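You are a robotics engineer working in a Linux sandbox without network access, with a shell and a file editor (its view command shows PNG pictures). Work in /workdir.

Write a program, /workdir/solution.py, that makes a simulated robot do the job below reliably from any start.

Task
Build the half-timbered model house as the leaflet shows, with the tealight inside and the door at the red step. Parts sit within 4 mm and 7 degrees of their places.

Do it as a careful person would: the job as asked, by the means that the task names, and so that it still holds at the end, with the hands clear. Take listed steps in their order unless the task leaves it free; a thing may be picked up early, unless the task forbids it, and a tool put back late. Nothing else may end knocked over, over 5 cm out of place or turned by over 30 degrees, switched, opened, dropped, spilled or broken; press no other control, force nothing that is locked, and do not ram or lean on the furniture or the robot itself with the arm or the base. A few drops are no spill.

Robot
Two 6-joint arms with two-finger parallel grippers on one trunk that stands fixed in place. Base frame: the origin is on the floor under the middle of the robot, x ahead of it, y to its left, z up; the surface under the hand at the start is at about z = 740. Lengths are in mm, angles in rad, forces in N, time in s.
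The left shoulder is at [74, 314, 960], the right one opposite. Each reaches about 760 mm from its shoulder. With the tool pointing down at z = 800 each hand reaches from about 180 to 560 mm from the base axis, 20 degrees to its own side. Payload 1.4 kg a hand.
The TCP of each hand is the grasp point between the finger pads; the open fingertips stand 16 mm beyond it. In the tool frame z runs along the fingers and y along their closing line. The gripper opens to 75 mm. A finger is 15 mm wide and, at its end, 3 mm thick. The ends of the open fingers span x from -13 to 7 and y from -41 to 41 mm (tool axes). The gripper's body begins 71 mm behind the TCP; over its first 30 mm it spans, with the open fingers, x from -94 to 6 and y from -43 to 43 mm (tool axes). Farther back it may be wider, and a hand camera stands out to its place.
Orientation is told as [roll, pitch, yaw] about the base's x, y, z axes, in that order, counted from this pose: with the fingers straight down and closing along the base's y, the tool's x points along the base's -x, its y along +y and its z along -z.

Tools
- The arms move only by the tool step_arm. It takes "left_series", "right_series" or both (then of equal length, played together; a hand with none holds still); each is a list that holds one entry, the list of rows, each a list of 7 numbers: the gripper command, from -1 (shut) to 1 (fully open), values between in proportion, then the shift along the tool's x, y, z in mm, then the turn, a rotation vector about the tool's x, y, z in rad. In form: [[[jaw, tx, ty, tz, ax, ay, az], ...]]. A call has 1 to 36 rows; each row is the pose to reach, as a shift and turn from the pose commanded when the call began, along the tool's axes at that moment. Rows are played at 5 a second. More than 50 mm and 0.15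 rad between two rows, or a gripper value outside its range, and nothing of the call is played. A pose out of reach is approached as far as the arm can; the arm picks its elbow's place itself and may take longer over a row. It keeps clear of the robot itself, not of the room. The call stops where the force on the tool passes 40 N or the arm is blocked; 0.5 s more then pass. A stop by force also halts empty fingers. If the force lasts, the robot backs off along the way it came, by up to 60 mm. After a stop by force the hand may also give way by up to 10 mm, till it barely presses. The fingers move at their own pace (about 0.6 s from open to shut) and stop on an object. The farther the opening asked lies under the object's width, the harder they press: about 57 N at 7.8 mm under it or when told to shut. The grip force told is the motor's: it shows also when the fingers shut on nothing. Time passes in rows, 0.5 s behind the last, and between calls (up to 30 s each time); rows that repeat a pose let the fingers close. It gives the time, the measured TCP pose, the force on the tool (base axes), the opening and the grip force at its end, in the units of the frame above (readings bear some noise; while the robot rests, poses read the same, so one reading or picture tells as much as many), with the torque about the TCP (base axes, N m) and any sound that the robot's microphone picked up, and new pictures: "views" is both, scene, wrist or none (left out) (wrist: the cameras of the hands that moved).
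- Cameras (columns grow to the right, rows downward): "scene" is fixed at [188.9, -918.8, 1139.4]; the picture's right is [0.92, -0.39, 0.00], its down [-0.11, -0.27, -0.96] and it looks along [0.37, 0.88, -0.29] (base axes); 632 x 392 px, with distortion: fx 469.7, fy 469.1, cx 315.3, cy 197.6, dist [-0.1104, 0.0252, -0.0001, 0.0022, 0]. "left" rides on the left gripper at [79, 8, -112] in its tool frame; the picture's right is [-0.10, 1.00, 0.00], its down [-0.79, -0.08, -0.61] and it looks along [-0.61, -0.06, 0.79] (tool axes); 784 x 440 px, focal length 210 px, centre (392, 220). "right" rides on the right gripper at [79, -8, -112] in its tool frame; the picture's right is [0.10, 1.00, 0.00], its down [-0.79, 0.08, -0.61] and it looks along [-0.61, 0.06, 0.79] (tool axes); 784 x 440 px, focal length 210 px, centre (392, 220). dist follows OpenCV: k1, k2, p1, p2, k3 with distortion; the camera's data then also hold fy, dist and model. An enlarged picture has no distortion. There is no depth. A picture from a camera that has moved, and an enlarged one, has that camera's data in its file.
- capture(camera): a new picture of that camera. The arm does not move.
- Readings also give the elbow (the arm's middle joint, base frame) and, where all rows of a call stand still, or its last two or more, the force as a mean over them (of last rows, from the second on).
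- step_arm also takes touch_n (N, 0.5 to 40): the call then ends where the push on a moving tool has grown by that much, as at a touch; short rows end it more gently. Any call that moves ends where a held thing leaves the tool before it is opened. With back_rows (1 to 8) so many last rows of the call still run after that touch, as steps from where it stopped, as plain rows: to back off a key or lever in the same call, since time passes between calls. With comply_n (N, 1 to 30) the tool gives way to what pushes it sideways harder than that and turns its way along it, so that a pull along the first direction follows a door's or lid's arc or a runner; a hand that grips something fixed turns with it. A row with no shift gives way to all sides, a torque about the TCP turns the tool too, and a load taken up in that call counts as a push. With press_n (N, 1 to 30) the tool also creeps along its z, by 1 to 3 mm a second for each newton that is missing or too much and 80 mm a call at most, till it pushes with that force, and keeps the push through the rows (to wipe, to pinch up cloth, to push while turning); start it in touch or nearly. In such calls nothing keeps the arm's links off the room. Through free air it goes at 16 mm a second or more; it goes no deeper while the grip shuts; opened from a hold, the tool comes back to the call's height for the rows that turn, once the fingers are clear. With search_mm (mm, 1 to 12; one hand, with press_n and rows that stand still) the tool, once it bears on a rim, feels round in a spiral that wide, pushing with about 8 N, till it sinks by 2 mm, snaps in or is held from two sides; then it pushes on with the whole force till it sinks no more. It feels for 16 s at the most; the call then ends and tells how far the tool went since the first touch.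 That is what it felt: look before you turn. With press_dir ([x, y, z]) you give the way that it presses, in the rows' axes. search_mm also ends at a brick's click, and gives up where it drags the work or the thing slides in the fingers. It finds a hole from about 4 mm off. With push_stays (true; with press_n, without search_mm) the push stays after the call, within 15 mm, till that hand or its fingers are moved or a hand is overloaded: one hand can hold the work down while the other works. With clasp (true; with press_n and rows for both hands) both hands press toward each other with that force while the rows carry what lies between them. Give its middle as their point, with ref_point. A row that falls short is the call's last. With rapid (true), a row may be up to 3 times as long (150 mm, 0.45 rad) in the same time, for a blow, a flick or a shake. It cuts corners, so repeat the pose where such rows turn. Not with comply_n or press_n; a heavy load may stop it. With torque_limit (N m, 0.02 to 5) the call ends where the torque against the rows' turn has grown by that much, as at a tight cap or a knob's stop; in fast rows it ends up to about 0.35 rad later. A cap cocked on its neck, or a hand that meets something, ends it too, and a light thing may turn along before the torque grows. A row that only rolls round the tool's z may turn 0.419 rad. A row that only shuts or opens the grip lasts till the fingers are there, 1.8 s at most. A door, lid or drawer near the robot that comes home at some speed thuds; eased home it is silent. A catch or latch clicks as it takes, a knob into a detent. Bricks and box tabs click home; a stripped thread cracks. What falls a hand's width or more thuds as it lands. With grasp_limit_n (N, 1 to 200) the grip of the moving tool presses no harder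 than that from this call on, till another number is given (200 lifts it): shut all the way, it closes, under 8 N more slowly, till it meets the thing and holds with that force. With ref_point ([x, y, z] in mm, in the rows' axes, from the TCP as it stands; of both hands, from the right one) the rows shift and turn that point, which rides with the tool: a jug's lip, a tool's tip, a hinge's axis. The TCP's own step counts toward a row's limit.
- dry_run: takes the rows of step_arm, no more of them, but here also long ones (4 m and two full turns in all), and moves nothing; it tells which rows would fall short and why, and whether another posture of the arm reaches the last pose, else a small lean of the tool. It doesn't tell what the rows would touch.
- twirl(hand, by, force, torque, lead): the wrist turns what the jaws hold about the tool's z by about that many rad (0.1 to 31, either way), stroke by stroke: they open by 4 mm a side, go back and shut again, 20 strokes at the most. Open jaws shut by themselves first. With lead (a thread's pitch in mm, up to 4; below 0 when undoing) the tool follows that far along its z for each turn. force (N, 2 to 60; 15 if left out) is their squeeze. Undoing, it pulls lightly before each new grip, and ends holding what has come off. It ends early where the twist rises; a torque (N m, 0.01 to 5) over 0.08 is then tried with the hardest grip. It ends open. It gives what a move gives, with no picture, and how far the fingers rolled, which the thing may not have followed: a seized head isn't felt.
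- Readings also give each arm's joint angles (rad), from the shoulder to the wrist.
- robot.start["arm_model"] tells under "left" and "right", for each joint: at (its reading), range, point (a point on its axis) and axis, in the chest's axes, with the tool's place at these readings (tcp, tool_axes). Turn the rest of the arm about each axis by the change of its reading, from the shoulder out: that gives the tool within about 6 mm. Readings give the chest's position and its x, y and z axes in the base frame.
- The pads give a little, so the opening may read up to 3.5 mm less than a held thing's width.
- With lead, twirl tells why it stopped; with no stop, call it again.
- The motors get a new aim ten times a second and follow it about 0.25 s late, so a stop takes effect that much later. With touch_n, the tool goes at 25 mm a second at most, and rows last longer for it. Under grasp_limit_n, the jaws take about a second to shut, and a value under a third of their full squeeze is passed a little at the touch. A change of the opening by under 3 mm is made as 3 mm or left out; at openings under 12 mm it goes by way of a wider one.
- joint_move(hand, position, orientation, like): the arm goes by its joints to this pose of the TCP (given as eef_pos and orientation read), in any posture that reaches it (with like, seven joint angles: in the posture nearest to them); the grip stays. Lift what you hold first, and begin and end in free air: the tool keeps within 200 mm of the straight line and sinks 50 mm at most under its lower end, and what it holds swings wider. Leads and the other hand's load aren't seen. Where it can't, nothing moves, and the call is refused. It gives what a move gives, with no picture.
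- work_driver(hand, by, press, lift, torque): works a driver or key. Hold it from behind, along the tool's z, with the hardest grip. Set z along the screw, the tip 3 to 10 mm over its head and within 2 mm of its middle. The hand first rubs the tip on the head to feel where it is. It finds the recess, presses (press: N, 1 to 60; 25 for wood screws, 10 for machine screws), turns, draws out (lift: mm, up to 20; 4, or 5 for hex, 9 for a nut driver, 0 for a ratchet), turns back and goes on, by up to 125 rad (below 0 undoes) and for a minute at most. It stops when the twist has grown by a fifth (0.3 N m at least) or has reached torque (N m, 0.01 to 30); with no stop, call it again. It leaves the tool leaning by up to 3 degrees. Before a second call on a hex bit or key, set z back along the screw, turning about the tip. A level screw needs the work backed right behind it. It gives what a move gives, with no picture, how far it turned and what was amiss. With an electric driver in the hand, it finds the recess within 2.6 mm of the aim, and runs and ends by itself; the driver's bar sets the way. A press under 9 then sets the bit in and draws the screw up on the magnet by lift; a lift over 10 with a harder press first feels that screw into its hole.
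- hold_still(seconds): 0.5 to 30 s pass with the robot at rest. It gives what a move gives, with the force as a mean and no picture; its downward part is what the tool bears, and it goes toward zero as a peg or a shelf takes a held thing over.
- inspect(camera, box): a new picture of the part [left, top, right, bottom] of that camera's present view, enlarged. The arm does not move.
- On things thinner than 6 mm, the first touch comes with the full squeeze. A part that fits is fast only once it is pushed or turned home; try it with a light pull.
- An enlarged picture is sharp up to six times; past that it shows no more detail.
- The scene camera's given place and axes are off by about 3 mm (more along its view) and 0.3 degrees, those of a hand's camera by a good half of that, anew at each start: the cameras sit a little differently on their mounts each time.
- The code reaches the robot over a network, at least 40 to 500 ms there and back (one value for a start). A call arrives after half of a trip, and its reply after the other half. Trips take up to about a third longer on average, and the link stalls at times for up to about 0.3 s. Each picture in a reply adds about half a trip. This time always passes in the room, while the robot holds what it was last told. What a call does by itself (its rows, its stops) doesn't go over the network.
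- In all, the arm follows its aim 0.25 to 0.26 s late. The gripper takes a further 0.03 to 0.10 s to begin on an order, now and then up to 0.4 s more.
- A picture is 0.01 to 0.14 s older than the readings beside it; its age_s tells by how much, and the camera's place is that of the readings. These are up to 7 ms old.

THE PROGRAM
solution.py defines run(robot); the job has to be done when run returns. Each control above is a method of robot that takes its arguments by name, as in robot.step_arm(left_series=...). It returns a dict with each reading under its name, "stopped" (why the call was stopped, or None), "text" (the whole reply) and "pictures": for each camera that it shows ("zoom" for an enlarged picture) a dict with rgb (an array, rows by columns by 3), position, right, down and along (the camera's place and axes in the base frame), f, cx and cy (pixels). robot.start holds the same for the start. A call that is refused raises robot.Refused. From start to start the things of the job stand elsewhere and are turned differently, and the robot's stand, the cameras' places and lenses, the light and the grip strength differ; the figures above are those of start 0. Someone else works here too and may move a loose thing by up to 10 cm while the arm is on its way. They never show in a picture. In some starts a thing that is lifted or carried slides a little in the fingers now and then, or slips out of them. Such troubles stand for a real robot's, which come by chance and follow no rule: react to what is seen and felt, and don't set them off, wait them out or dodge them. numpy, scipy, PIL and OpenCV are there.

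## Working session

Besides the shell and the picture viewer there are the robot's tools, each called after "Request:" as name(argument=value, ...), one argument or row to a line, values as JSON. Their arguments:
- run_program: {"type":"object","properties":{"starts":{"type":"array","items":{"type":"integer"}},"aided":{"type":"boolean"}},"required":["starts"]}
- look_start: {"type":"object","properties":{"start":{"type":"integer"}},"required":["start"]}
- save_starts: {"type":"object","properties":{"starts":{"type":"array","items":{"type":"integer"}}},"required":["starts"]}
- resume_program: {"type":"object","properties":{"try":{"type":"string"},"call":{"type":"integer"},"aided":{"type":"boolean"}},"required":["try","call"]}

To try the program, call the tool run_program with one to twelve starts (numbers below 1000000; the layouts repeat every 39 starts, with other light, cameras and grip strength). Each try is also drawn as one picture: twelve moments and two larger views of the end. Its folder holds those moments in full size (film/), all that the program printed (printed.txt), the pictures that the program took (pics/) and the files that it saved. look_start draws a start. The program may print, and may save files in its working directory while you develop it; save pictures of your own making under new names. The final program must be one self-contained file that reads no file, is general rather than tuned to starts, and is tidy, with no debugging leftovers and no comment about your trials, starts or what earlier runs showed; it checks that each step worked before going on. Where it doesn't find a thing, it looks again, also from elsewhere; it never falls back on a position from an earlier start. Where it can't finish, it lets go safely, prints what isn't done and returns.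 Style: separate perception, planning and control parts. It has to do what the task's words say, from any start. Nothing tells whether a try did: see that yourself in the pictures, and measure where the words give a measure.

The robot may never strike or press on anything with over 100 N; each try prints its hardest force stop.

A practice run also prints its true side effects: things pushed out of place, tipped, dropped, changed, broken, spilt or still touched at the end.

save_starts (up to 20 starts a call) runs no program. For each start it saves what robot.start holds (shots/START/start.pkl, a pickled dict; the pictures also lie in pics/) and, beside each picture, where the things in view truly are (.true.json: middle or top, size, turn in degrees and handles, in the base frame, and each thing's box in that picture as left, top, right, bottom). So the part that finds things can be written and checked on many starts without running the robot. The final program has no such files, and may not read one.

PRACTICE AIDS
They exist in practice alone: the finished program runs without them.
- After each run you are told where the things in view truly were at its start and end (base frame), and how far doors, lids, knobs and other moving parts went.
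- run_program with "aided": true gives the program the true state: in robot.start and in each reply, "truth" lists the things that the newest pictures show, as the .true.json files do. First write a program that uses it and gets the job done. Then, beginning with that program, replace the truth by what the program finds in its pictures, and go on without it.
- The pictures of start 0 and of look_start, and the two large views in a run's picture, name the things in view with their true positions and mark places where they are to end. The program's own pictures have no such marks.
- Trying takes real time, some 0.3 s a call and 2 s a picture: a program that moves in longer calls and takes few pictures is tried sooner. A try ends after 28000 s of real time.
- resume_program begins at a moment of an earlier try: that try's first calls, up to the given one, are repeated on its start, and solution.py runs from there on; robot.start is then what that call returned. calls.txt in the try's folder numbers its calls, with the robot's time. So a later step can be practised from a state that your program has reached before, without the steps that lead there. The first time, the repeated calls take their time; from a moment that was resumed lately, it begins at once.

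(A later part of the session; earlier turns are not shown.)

View /workdir/v/m.png

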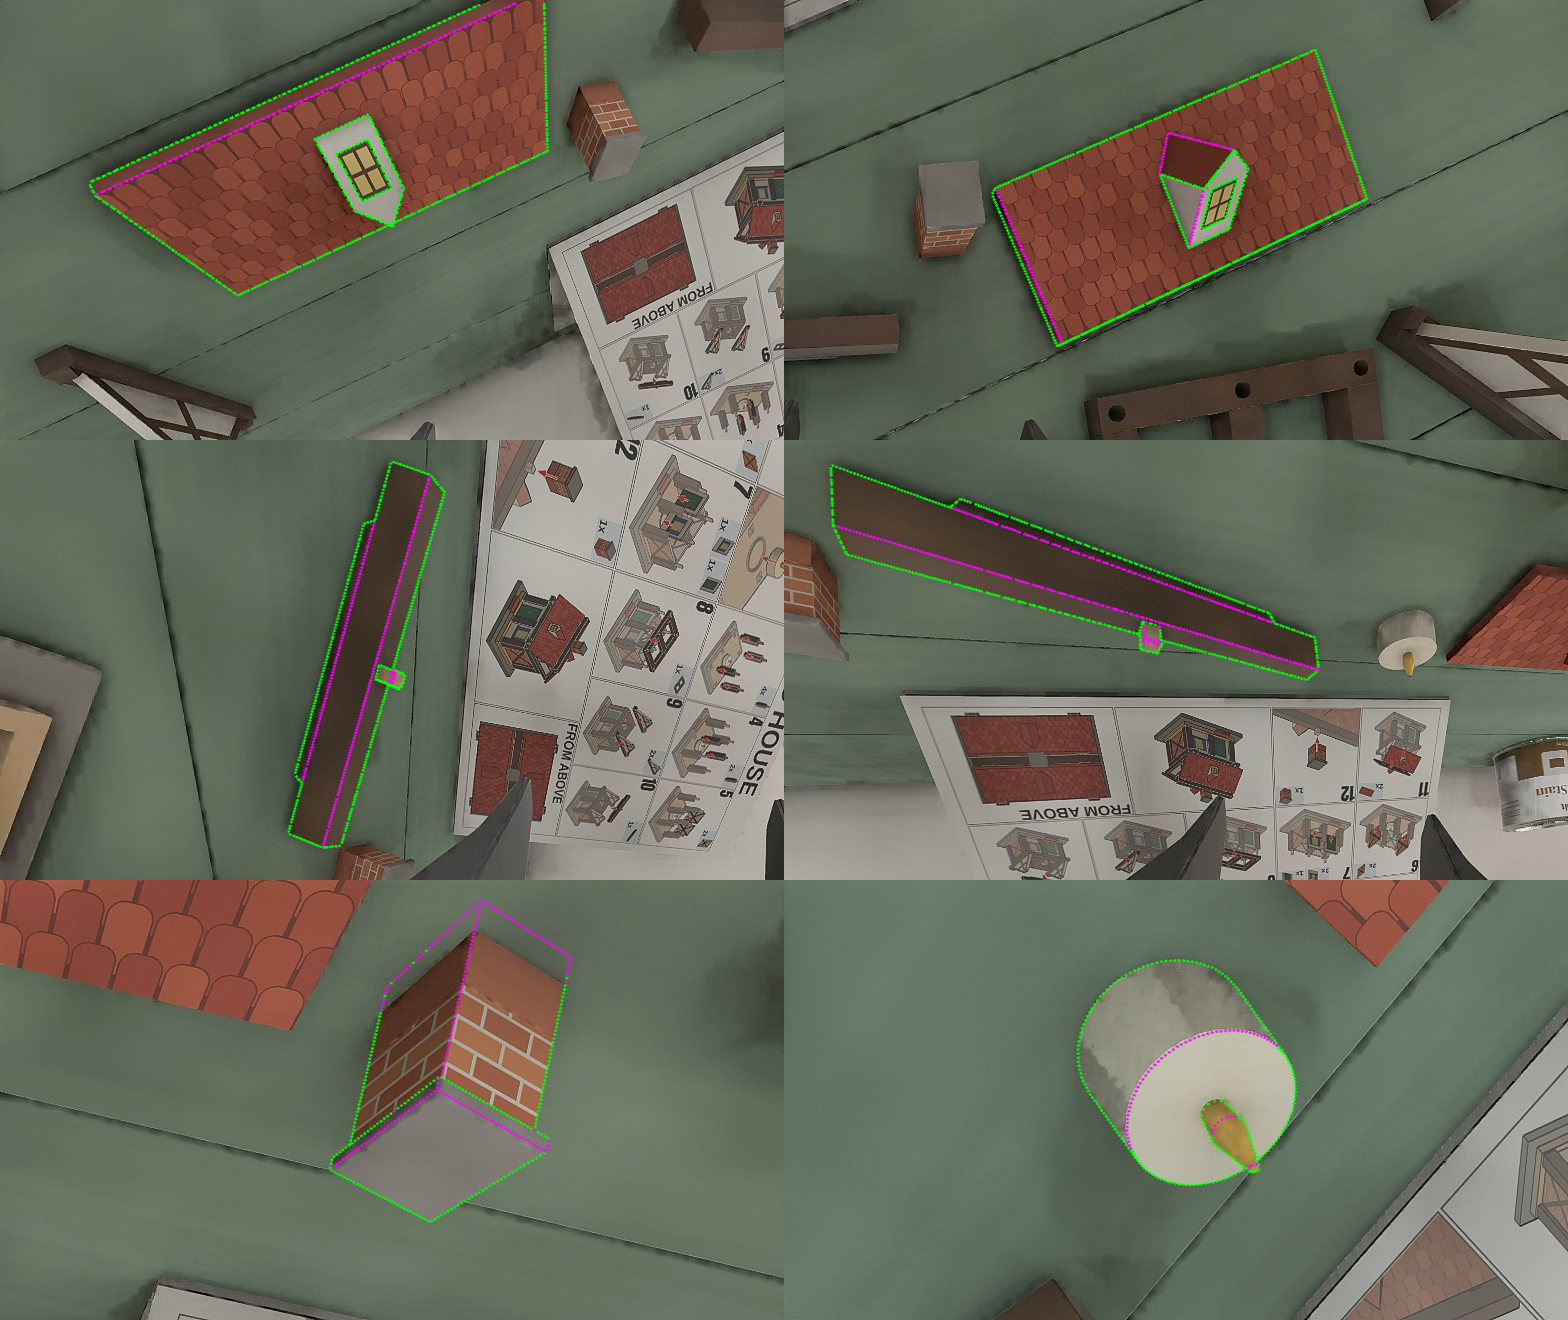

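```bash
cd /workdir; ls -la . src dev runs
```

```text
.:
total 48
drwxr-xr-x  9 agent agent 4096 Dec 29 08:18 .
drwxr-xr-x 22 root  root  4096 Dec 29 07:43 ..
drwxr-xr-x  2 agent agent 4096 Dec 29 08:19 dev
-rw-r--r--  1 agent agent  596 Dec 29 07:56 mont.py
drwxr-xr-x  2 agent agent 4096 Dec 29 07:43 pics
drwxr-xr-x 11 agent agent 4096 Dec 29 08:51 runs
drwxr-xr-x 42 agent agent 4096 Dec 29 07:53 shots
-rw-r--r--  1 agent agent  902 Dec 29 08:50 solution.py
drwxr-xr-x  2 agent agent 4096 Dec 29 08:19 src
drwxr-xr-x  3 agent agent 4096 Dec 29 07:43 start0
drwxr-xr-x  2 agent agent 4096 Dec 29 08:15 v

dev:
total 40
drwxr-xr-x 2 agent agent 4096 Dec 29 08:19 .
drwxr-xr-x 9 agent agent 4096 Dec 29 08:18 ..
-rw-r--r-- 1 agent agent 1773 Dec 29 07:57 base0.py
-rw-r--r-- 1 agent agent 5658 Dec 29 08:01 base1.py
-rw-r--r-- 1 agent agent 1354 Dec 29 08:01 kin0.py
-rw-r--r-- 1 agent agent 4505 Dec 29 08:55 lib.py
-rw-r--r-- 1 agent agent 4301 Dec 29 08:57 models.py

runs:
total 44
drwxr-xr-x 11 agent agent 4096 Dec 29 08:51 .
drwxr-xr-x  9 agent agent 4096 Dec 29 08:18 ..
drwxr-xr-x  3 agent agent 4096 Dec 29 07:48 002_start1
drwxr-xr-x  4 agent agent 4096 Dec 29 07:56 004_start0
drwxr-xr-x  4 agent agent 4096 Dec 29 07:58 005_start0
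drwxr-xr-x  4 agent agent 4096 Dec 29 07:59 006_start0
drwxr-xr-x  4 agent agent 4096 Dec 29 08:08 007_start0
drwxr-xr-x  4 agent agent 4096 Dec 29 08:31 008_start0
drwxr-xr-x  4 agent agent 4096 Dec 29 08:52 009_start0
drwxr-xr-x  4 agent agent 4096 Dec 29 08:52 009_start1
drwxr-xr-x  4 agent agent 4096 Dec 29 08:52 009_start2

src:
total 32
drwxr-xr-x 2 agent agent  4096 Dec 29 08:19 .
drwxr-xr-x 9 agent agent  4096 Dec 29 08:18 ..
-rw-r--r-- 1 agent agent   184 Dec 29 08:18 00_head.py
-rw-r--r-- 1 agent agent  7229 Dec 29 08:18 10_geometry.py
-rw-r--r-- 1 agent agent 10443 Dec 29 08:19 30_vision.py
```

```bash
cd /workdir; cat src/00_head.py src/10_geometry.py src/30_vision.py
```

```text
"""Builds the half-timbered model house with two camera-guided arms."""

import functools
import itertools

import cv2
import numpy as np
from scipy.spatial.transform import Rotation

# ======================================================================
# Geometry: poses are 4 x 4 matrices, lengths mm, angles rad
# ======================================================================

DEG = np.pi / 180
UP = np.array([0.0, 0.0, 1.0])


def rot_x(a):
    c, s = np.cos(a), np.sin(a)
    return np.array([[1, 0, 0], [0, c, -s], [0, s, c]])


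def rot_y(a):
    c, s = np.cos(a), np.sin(a)
    return np.array([[c, 0, s], [0, 1, 0], [-s, 0, c]])


def rot_z(a):
    c, s = np.cos(a), np.sin(a)
    return np.array([[c, -s, 0], [s, c, 0], [0, 0, 1]])


def rot_exp(vector):
    return cv2.Rodrigues(np.array(vector, float))[0]


def rot_log(matrix):
    return Rotation.from_matrix(matrix).as_rotvec()


def pose(position=(0, 0, 0), rotation=None):
    out = np.eye(4)
    out[:3, 3] = position
    if rotation is not None:
        out[:3, :3] = rotation
    return out


def flat_pose(x, y, z, yaw):
    return pose((x, y, z), rot_z(yaw))


def inverse(t):
    return pose(-t[:3, :3].T @ t[:3, 3], t[:3, :3].T)


def apply(t, points):
    return np.asarray(points, float) @ t[:3, :3].T + t[:3, 3]


def shifted(t, offset):
    return pose(t[:3, 3] + offset, t[:3, :3])


def twist_pose(twist):
    """The pose of a small motion given as shift and rotation vector."""
    return pose(twist[:3], rot_exp(twist[3:]))


def pose_twist(t):
    return np.r_[t[:3, 3], rot_log(t[:3, :3])]


def blend(a, b, share):
    turn = rot_exp(share * rot_log(a[:3, :3].T @ b[:3, :3]))
    return pose(a[:3, 3] + share * (b[:3, 3] - a[:3, 3]), a[:3, :3] @ turn)


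def gap(a, b):
    """Distance and angle between two poses."""
    cos = (np.trace(a[:3, :3].T @ b[:3, :3]) - 1) / 2
    return np.linalg.norm(a[:3, 3] - b[:3, 3]), np.arccos(np.clip(cos, -1, 1))


def skew(v):
    return np.array([[0, -v[2], v[1]], [v[2], 0, -v[0]], [-v[1], v[0], 0]])


def adjoint(t):
    """Takes a twist in the frame t to the frame that t is given in."""
    out = np.zeros((6, 6))
    out[:3, :3] = out[3:, 3:] = t[:3, :3]
    out[:3, 3:] = skew(t[:3, 3]) @ t[:3, :3]
    return out


def yaw_of(t):
    return np.arctan2(t[1, 0] - t[0, 1], t[0, 0] + t[1, 1])


def wrap(angle, period=2 * np.pi):
    return (angle + period / 2) % period - period / 2


def unit(v):
    return v / np.maximum(np.linalg.norm(v, axis=-1, keepdims=True), 1e-12)


def spread(*deviations):
    """A diagonal covariance."""
    return np.diag(np.square(np.hstack(deviations).astype(float)))


class Solid:
    """A convex body spanned between two outlines with equally many corners."""

    def __init__(self, lower, upper, colour):
        n = len(lower)
        self.corners = np.vstack([lower, upper]).astype(float)
        self.colour = colour
        faces = [list(range(n)), list(range(n, 2 * n))]
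        faces += [[i, (i + 1) % n, n + (i + 1) % n, n + i] for i in range(n)]
        middle = self.corners.mean(0)
        planes = []
        for face in faces:
            ring = self.corners[face] - self.corners[face].mean(0)
            normal = unit(np.cross(ring, np.roll(ring, -1, 0)).sum(0))
            normal *= np.sign(normal @ (self.corners[face].mean(0) - middle))
            planes.append(np.r_[normal, (self.corners[face] @ normal).max()])
        self.planes = np.array(planes)
        self.edges = []  # two corners and the two faces that meet there
        for i in range(n):
            j = (i + 1) % n
            self.edges += [(i, j, 0, 2 + i), (n + i, n + j, 1, 2 + i), (j, n + j, 2 + i, 2 + j)]


def prism(outline, low, high, colour, axis=2):
    """An outline in the other two axes, drawn out along one axis."""
    outline = np.array(outline, float)
    return Solid(np.insert(outline, axis, low, 1), np.insert(outline, axis, high, 1), colour)


def rectangle(x0, x1, y0, y1):
    return [(x0, y0), (x1, y0), (x1, y1), (x0, y1)]


def circle(radius, x=0.0, y=0.0, sides=16):
    angles = np.arange(sides) * 2 * np.pi / sides
    radius = radius * (1 + (np.pi / sides) ** 2 / 3)
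    return np.c_[x + radius * np.cos(angles), y + radius * np.sin(angles)]


def block(x0, x1, y0, y1, z0, z1, colour):
    return prism(rectangle(x0, x1, y0, y1), z0, z1, colour)


def taper(lower, upper, z0, z1, colour):
    return Solid(np.insert(np.array(lower, float), 2, z0, 1),
                 np.insert(np.array(upper, float), 2, z1, 1), colour)


class Shape:
    """A union of solids, with points along the edges that a camera can see on it."""

    def __init__(self, solids):
        self.solids = solids
        self.planes = np.vstack([s.planes for s in solids])
        counts = [len(s.planes) for s in solids]
        self.first = np.r_[0, np.cumsum(counts)[:-1]]
        self.colours = np.array([s.colour for s in solids])
        self.corners = np.vstack([s.corners for s in solids])
        self.low, self.high = self.corners.min(0), self.corners.max(0)
        self.middle = (self.low + self.high) / 2
        self.radius = np.linalg.norm(self.corners - self.middle, axis=1).max()

    def depths(self, points):
        """How far each point lies outside each solid (a lower bound; below 0 inside)."""
        heights = points @ self.planes[:, :3].T - self.planes[:, 3]
        return np.maximum.reduceat(heights, self.first, axis=1)

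    def cast(self, origin, rays):
        """Where rays first meet the shape, in ray lengths, and the colour there."""
        slope = (rays @ self.planes[:, :3].T).astype(np.float32)
        slope[np.abs(slope) < 1e-9] = 1e-9
        reach = (self.planes[:, 3] - self.planes[:, :3] @ origin).astype(np.float32) / slope
        enter = np.maximum.reduceat(np.where(slope < 0, reach, -np.inf), self.first, axis=1)
        leave = np.minimum.reduceat(np.where(slope > 0, reach, np.inf), self.first, axis=1)
        enter[(enter > leave) | (enter < 0)] = np.inf
        nearest = enter.argmin(1)
        return enter[np.arange(len(rays)), nearest], self.colours[nearest]

    def outline(self):
        """Edge points: place, direction, the normals beside them, length and corner numbers."""
        rows, base = [], 0
        for solid in self.solids:
            for a, b, left, right in solid.edges:
                span = solid.corners[b] - solid.corners[a]
                length = np.linalg.norm(span)
                if length < 0.5:
                    continue
                count = max(1, int(length / 0.8))
                for share in (np.arange(count) + 0.5) / count:
                    rows.append(np.r_[solid.corners[a] + share * span, span / length,
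                                      solid.planes[left, :3], solid.planes[right, :3],
                                      length / count, base + a, base + b, share])
            base += len(solid.corners)
        rows = np.array(rows)
        across = np.cross(rows[:, 3:6], rows[:, 6:9])
        buried = np.ones(len(rows), bool)
        for angle in (np.arange(8) + 0.5) * np.pi / 4:
            probe = rows[:, :3] + 0.2 * (np.cos(angle) * rows[:, 6:9] + np.sin(angle) * across)
            buried &= self.depths(probe).min(1) < 0
        rows = rows[~buried]
        _, single = np.unique(np.round(rows[:, :3] / 0.25 + 0.137), axis=0, return_index=True)
        return rows[np.sort(single)]
# ======================================================================
# Perception: fitting a known shape to the edges in a picture
# ======================================================================

LOG_COLOURS = np.log(np.array(list(COLOURS.values()), float) + 10)


class Picture:
    """A pinhole picture; pixel coordinates count from the middle of the first pixel."""

    def __init__(self, data):
        self.rgb = np.ascontiguousarray(data["rgb"])
        self.f = float(data["f"])
        self.centre = np.array([data["cx"], data["cy"]]) - 0.5
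        self.size = np.array(self.rgb.shape[1::-1])
        axes = np.c_[data["right"], data["down"], data["along"]]
        self.told = pose(data["position"], Rotation.from_matrix(axes).as_matrix())
        self.logs = cv2.GaussianBlur(np.log(self.rgb.astype(np.float32) + 10), (0, 0), 0.7)

    def project(self, points):
        return self.f * points[..., :2] / np.maximum(points[..., 2:], 1e-3) + self.centre

    def rays(self, pixels):
        return np.c_[(pixels - self.centre) / self.f, np.ones(len(pixels))]

    def shows(self, pixels, margin=3):
        return ((pixels > margin) & (pixels < self.size - 1 - margin)).all(-1)


def sample(image, pixels):
    grid = np.ascontiguousarray(pixels, np.float32)
    return cv2.remap(image, grid, None, cv2.INTER_LINEAR, borderMode=cv2.BORDER_REPLICATE)


def cast_scene(scene, rays):
    """Depth and colour along camera rays, for shapes posed in the camera's frame."""
    depth = np.full(len(rays), np.inf)
    colour = np.full(len(rays), UNKNOWN)
    ways = unit(rays)
    for shape, place in scene:
        middle = apply(place, shape.middle)
        near = np.flatnonzero(middle @ middle - np.maximum(ways @ middle, 0) ** 2 < shape.radius ** 2)
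        if len(near):
            reach, hit = shape.cast(inverse(place)[:3, 3], rays[near] @ place[:3, :3])
            first = reach < depth[near]
            depth[near[first]], colour[near[first]] = reach[first], hit[first]
    return depth, colour


class Edges:
    """The edge points of a shape that a picture should show, and what it shows beside them."""

    def __init__(self, picture, shape, place, others, count=500):
        rows = shape.outline
        sight = rows[:, :3] - inverse(place)[:3, 3]
        left, right = (sight * rows[:, 6:9]).sum(1) < 0, (sight * rows[:, 9:12]).sum(1) < 0
        sharp = (rows[:, 6:9] * rows[:, 9:12]).sum(1) < 0.85
        points = apply(place, rows[:, :3])
        keep = np.where(sharp, left | right, left ^ right) & (points[:, 2] > 25)
        keep &= picture.shows(picture.project(points))
        rows, points = rows[keep], points[keep]
        pixels = picture.project(points)
        along = picture.project(points + rows[:, 3:6] @ place[:3, :3].T * 0.1) - pixels
        lengths = np.linalg.norm(along, axis=1) * 10 * rows[:, 12]
        self.pitch = max(3.0, lengths.sum() / (2 * count))
        keep = np.diff(np.floor(np.r_[0, np.cumsum(lengths)] / self.pitch)) > 0
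        rows, points, pixels, along = rows[keep], points[keep], pixels[keep], unit(along[keep])
        normals = np.c_[-along[:, 1], along[:, 0]]

        beside = np.vstack([pixels, pixels - 1.5 * normals, pixels + 1.5 * normals])
        depth, colour = cast_scene([(shape, place)] + others, picture.rays(beside))
        depth, colour = depth.reshape(3, -1), colour.reshape(3, -1)
        bend = np.abs(points[:, 2] / depth[1] + points[:, 2] / depth[2] - 2) * picture.f
        keep = (depth[0] > points[:, 2] - 0.4) & ((colour[1] != colour[2]) | (bend > 0.3))
        keep &= (colour[1:] != HAND).all(0)

        self.picture = picture
        self.rows, self.pixels, self.normals = rows[keep], pixels[keep], normals[keep]
        self.colours = colour[1:, keep]
        self.contrast = LOG_COLOURS[self.colours[1]] - LOG_COLOURS[self.colours[0]]
        self.contrast[(self.colours == UNKNOWN).any(0)] = 0
        points = points[keep]
        self.gradient = picture.f / points[:, 2:] * np.c_[
            self.normals, -(self.normals * points[:, :2]).sum(1) / points[:, 2]] @ place[:3, :3]
        self.jacobian = np.c_[self.gradient, np.cross(self.rows[:, :3], self.gradient)]
        self.trust = np.clip(np.linalg.norm(self.contrast, axis=1) / 0.6, 0.35, 1.0)

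    def evidence(self, reach):
        """How much the picture looks like each edge, from -reach to reach pixels across it."""
        steps = np.arange(-reach - 2, reach + 3)
        line = self.pixels[:, None] + steps[:, None] * self.normals[:, None]
        along = np.c_[self.normals[:, 1], -self.normals[:, 0]][:, None]
        profile = sum(sample(self.picture.logs, line + k * along) for k in (-2.4, -1.2, 0, 1.2, 2.4))
        change = (profile[:, 2:] - profile[:, :-2]) / 5
        change = (change[:, :-2] + 2 * change[:, 1:-1] + change[:, 2:]) / 3

        # Shade changes brightness but not hue, so the two are judged apart.
        bright = change.mean(2)
        hue = change - bright[..., None]
        want_bright = self.contrast.mean(1)
        want_hue = self.contrast - want_bright[:, None]
        hue_size = np.linalg.norm(want_hue, axis=1)[:, None]
        hue_match = np.einsum("nkc,nc->nk", hue, unit(want_hue))
        sure = np.clip(np.abs(want_bright) / 0.6, 0, 1)[:, None]
        signed = bright * np.sign(want_bright)[:, None]
        strength = np.maximum(signed, -signed * (1 - sure))
        by_hue = np.clip(hue_size / 0.25, 0, 1)
        strength = np.maximum(strength * (1 - 0.6 * by_hue) + 2.5 * by_hue * hue_match, 0)
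        strength *= self.picture.shows(line[:, 2:-2], 1)
        return strength


def find_peaks(strength, most=4):
    """The strongest local maxima of each row: sub-pixel offsets from its middle, and merits."""
    a, b, c = strength[:, :-2], strength[:, 1:-1], strength[:, 2:]
    height = np.where((b > a) & (b >= c), b, 0)
    order = np.argsort(-height, axis=1)[:, :most]
    a, b, c, height = (np.take_along_axis(v, order, 1) for v in (a, b, c, height))
    offset = order + 1 - strength.shape[1] // 2 + 0.5 * (a - c) / np.minimum(a - 2 * b + c, -1e-6)
    merit = height ** 2 / (height ** 2 + 0.07 ** 2) * np.sqrt(height / (height[:, :1] + 1e-6))
    return np.where(height > 0, offset, 1e3), merit


def search_twist(edges, covariance, mean, rng):
    """The small motion that lays the most edges on the picture's, by a narrowing random search."""
    root = np.linalg.cholesky(covariance + 1e-12 * np.eye(6))
    sway = np.linalg.norm(edges.jacobian @ root, axis=1)
    reach = int(np.clip(3 * np.percentile(sway, 90) + 4, 6, 90))
    strength = edges.evidence(reach)
    crest = strength >= cv2.dilate(strength, np.ones((1, 5), np.uint8))
    merit = np.where(crest, strength ** 2 / (strength ** 2 + 0.1 ** 2), 0) * edges.trust[:, None]
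    pick = np.arange(0, len(merit), max(1, len(merit) // 220))
    merit, effect, start = merit[pick], edges.jacobian[pick] @ root, edges.jacobian[pick] @ mean
    sizes, axes = np.linalg.eigh(effect.T @ effect / len(pick))
    steps = np.arange(merit.shape[1])
    tries = rng.normal(size=(2500, 6)) * 1.15
    tries[0] = 0
    blur = max(1.2, np.median(sway) / 3.5)
    while True:
        field = np.zeros((len(merit), len(steps) + 2))
        for k in range(-int(2.5 * blur), int(2.5 * blur) + 1):
            moved = merit[:, np.clip(steps + k, 0, len(steps) - 1)]
            field[:, 1:-1] = np.maximum(field[:, 1:-1], moved * np.exp(-0.5 * (k / blur) ** 2))
        for _ in range(2):
            at = np.clip(np.rint(tries @ effect.T + start).astype(int) + reach + 1, 0, len(steps) + 1)
            score = field[np.arange(len(pick)), at].mean(1) - 0.004 * (tries ** 2).sum(1)
            best = tries[np.argsort(-score)[:60]]
            jitter = np.minimum(0.6 * blur / np.sqrt(np.maximum(sizes, 1e-9)), 0.45)
            tries = np.vstack([best, np.repeat(best, 14, 0) + rng.normal(size=(840, 6)) * jitter @ axes.T])
        if blur <= 1.2:
            return mean + root @ best[0]
        blur = max(1.2, blur / 1.8)


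class Fit:
    """A shape's pose in the camera's frame, with what the edges alone tell of it."""

    def __init__(self, place, edges=None, information=None, pull=None, quality=0.0):
        self.place, self.edges, self.quality = place, edges, quality
        self.information, self.pull = information, pull  # for a twist in the shape's frame
        self.count = 0 if edges is None else len(edges.pixels)


def fit_shape(picture, shape, guess, covariance, others, carried=(), seed=0, start=None):
    """Refines a guessed pose. Others may hide the shape; carried ones move along with it."""
    rng = np.random.default_rng(seed)
    prior = np.linalg.inv(covariance + np.diag([1e-6] * 3 + [1e-10] * 3))
    place = guess if start is None else start

    def edges_here():
        return Edges(picture, shape, place, [(s, place @ t) for s, t in carried] + list(others))

    for stage in range(2 if start is None else 0):
        edges = edges_here()
        if len(edges.pixels) < 12:
            return Fit(guess)
        room = covariance
        if stage:
            room = np.linalg.inv(prior + edges.jacobian.T @ edges.jacobian / len(edges.pixels) / 12)
        place = place @ twist_pose(search_twist(edges, room, np.zeros(6), rng))

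    for widths in ((2.5, 1.8, 1.3), (1.3, 1.0, 0.8), (0.8, 0.8, 0.8)):
        edges = edges_here()
        if len(edges.pixels) < 12:
            return Fit(guess)
        offsets, merits = find_peaks(edges.evidence(7))
        drift = pose_twist(inverse(guess) @ place)
        twist = np.zeros(6)
        for width in widths:
            miss = offsets - (edges.jacobian @ twist)[:, None]
            odds = merits * np.exp(-0.5 * (miss / width) ** 2)
            share = odds / (odds.sum(1, keepdims=True) + 0.12)
            weight = edges.trust * min(1.0, edges.pitch / 12) / max(0.5, width * 0.6) ** 2
            information = edges.jacobian.T @ (edges.jacobian * (weight * share.sum(1))[:, None])
            pull = edges.jacobian.T @ (weight * (share * offsets).sum(1))
            twist = np.linalg.solve(information + prior, pull - prior @ drift)
        place = place @ twist_pose(twist)
    edges.miss, edges.match = (share * miss).sum(1) / (share.sum(1) + 1e-9), share.sum(1)
    found = (merits * np.exp(-0.5 * (miss / 1.2) ** 2)).max(1)
    quality = float(found @ edges.trust / edges.trust.sum())
    return Fit(place, edges, information, pull - information @ twist, quality)
```

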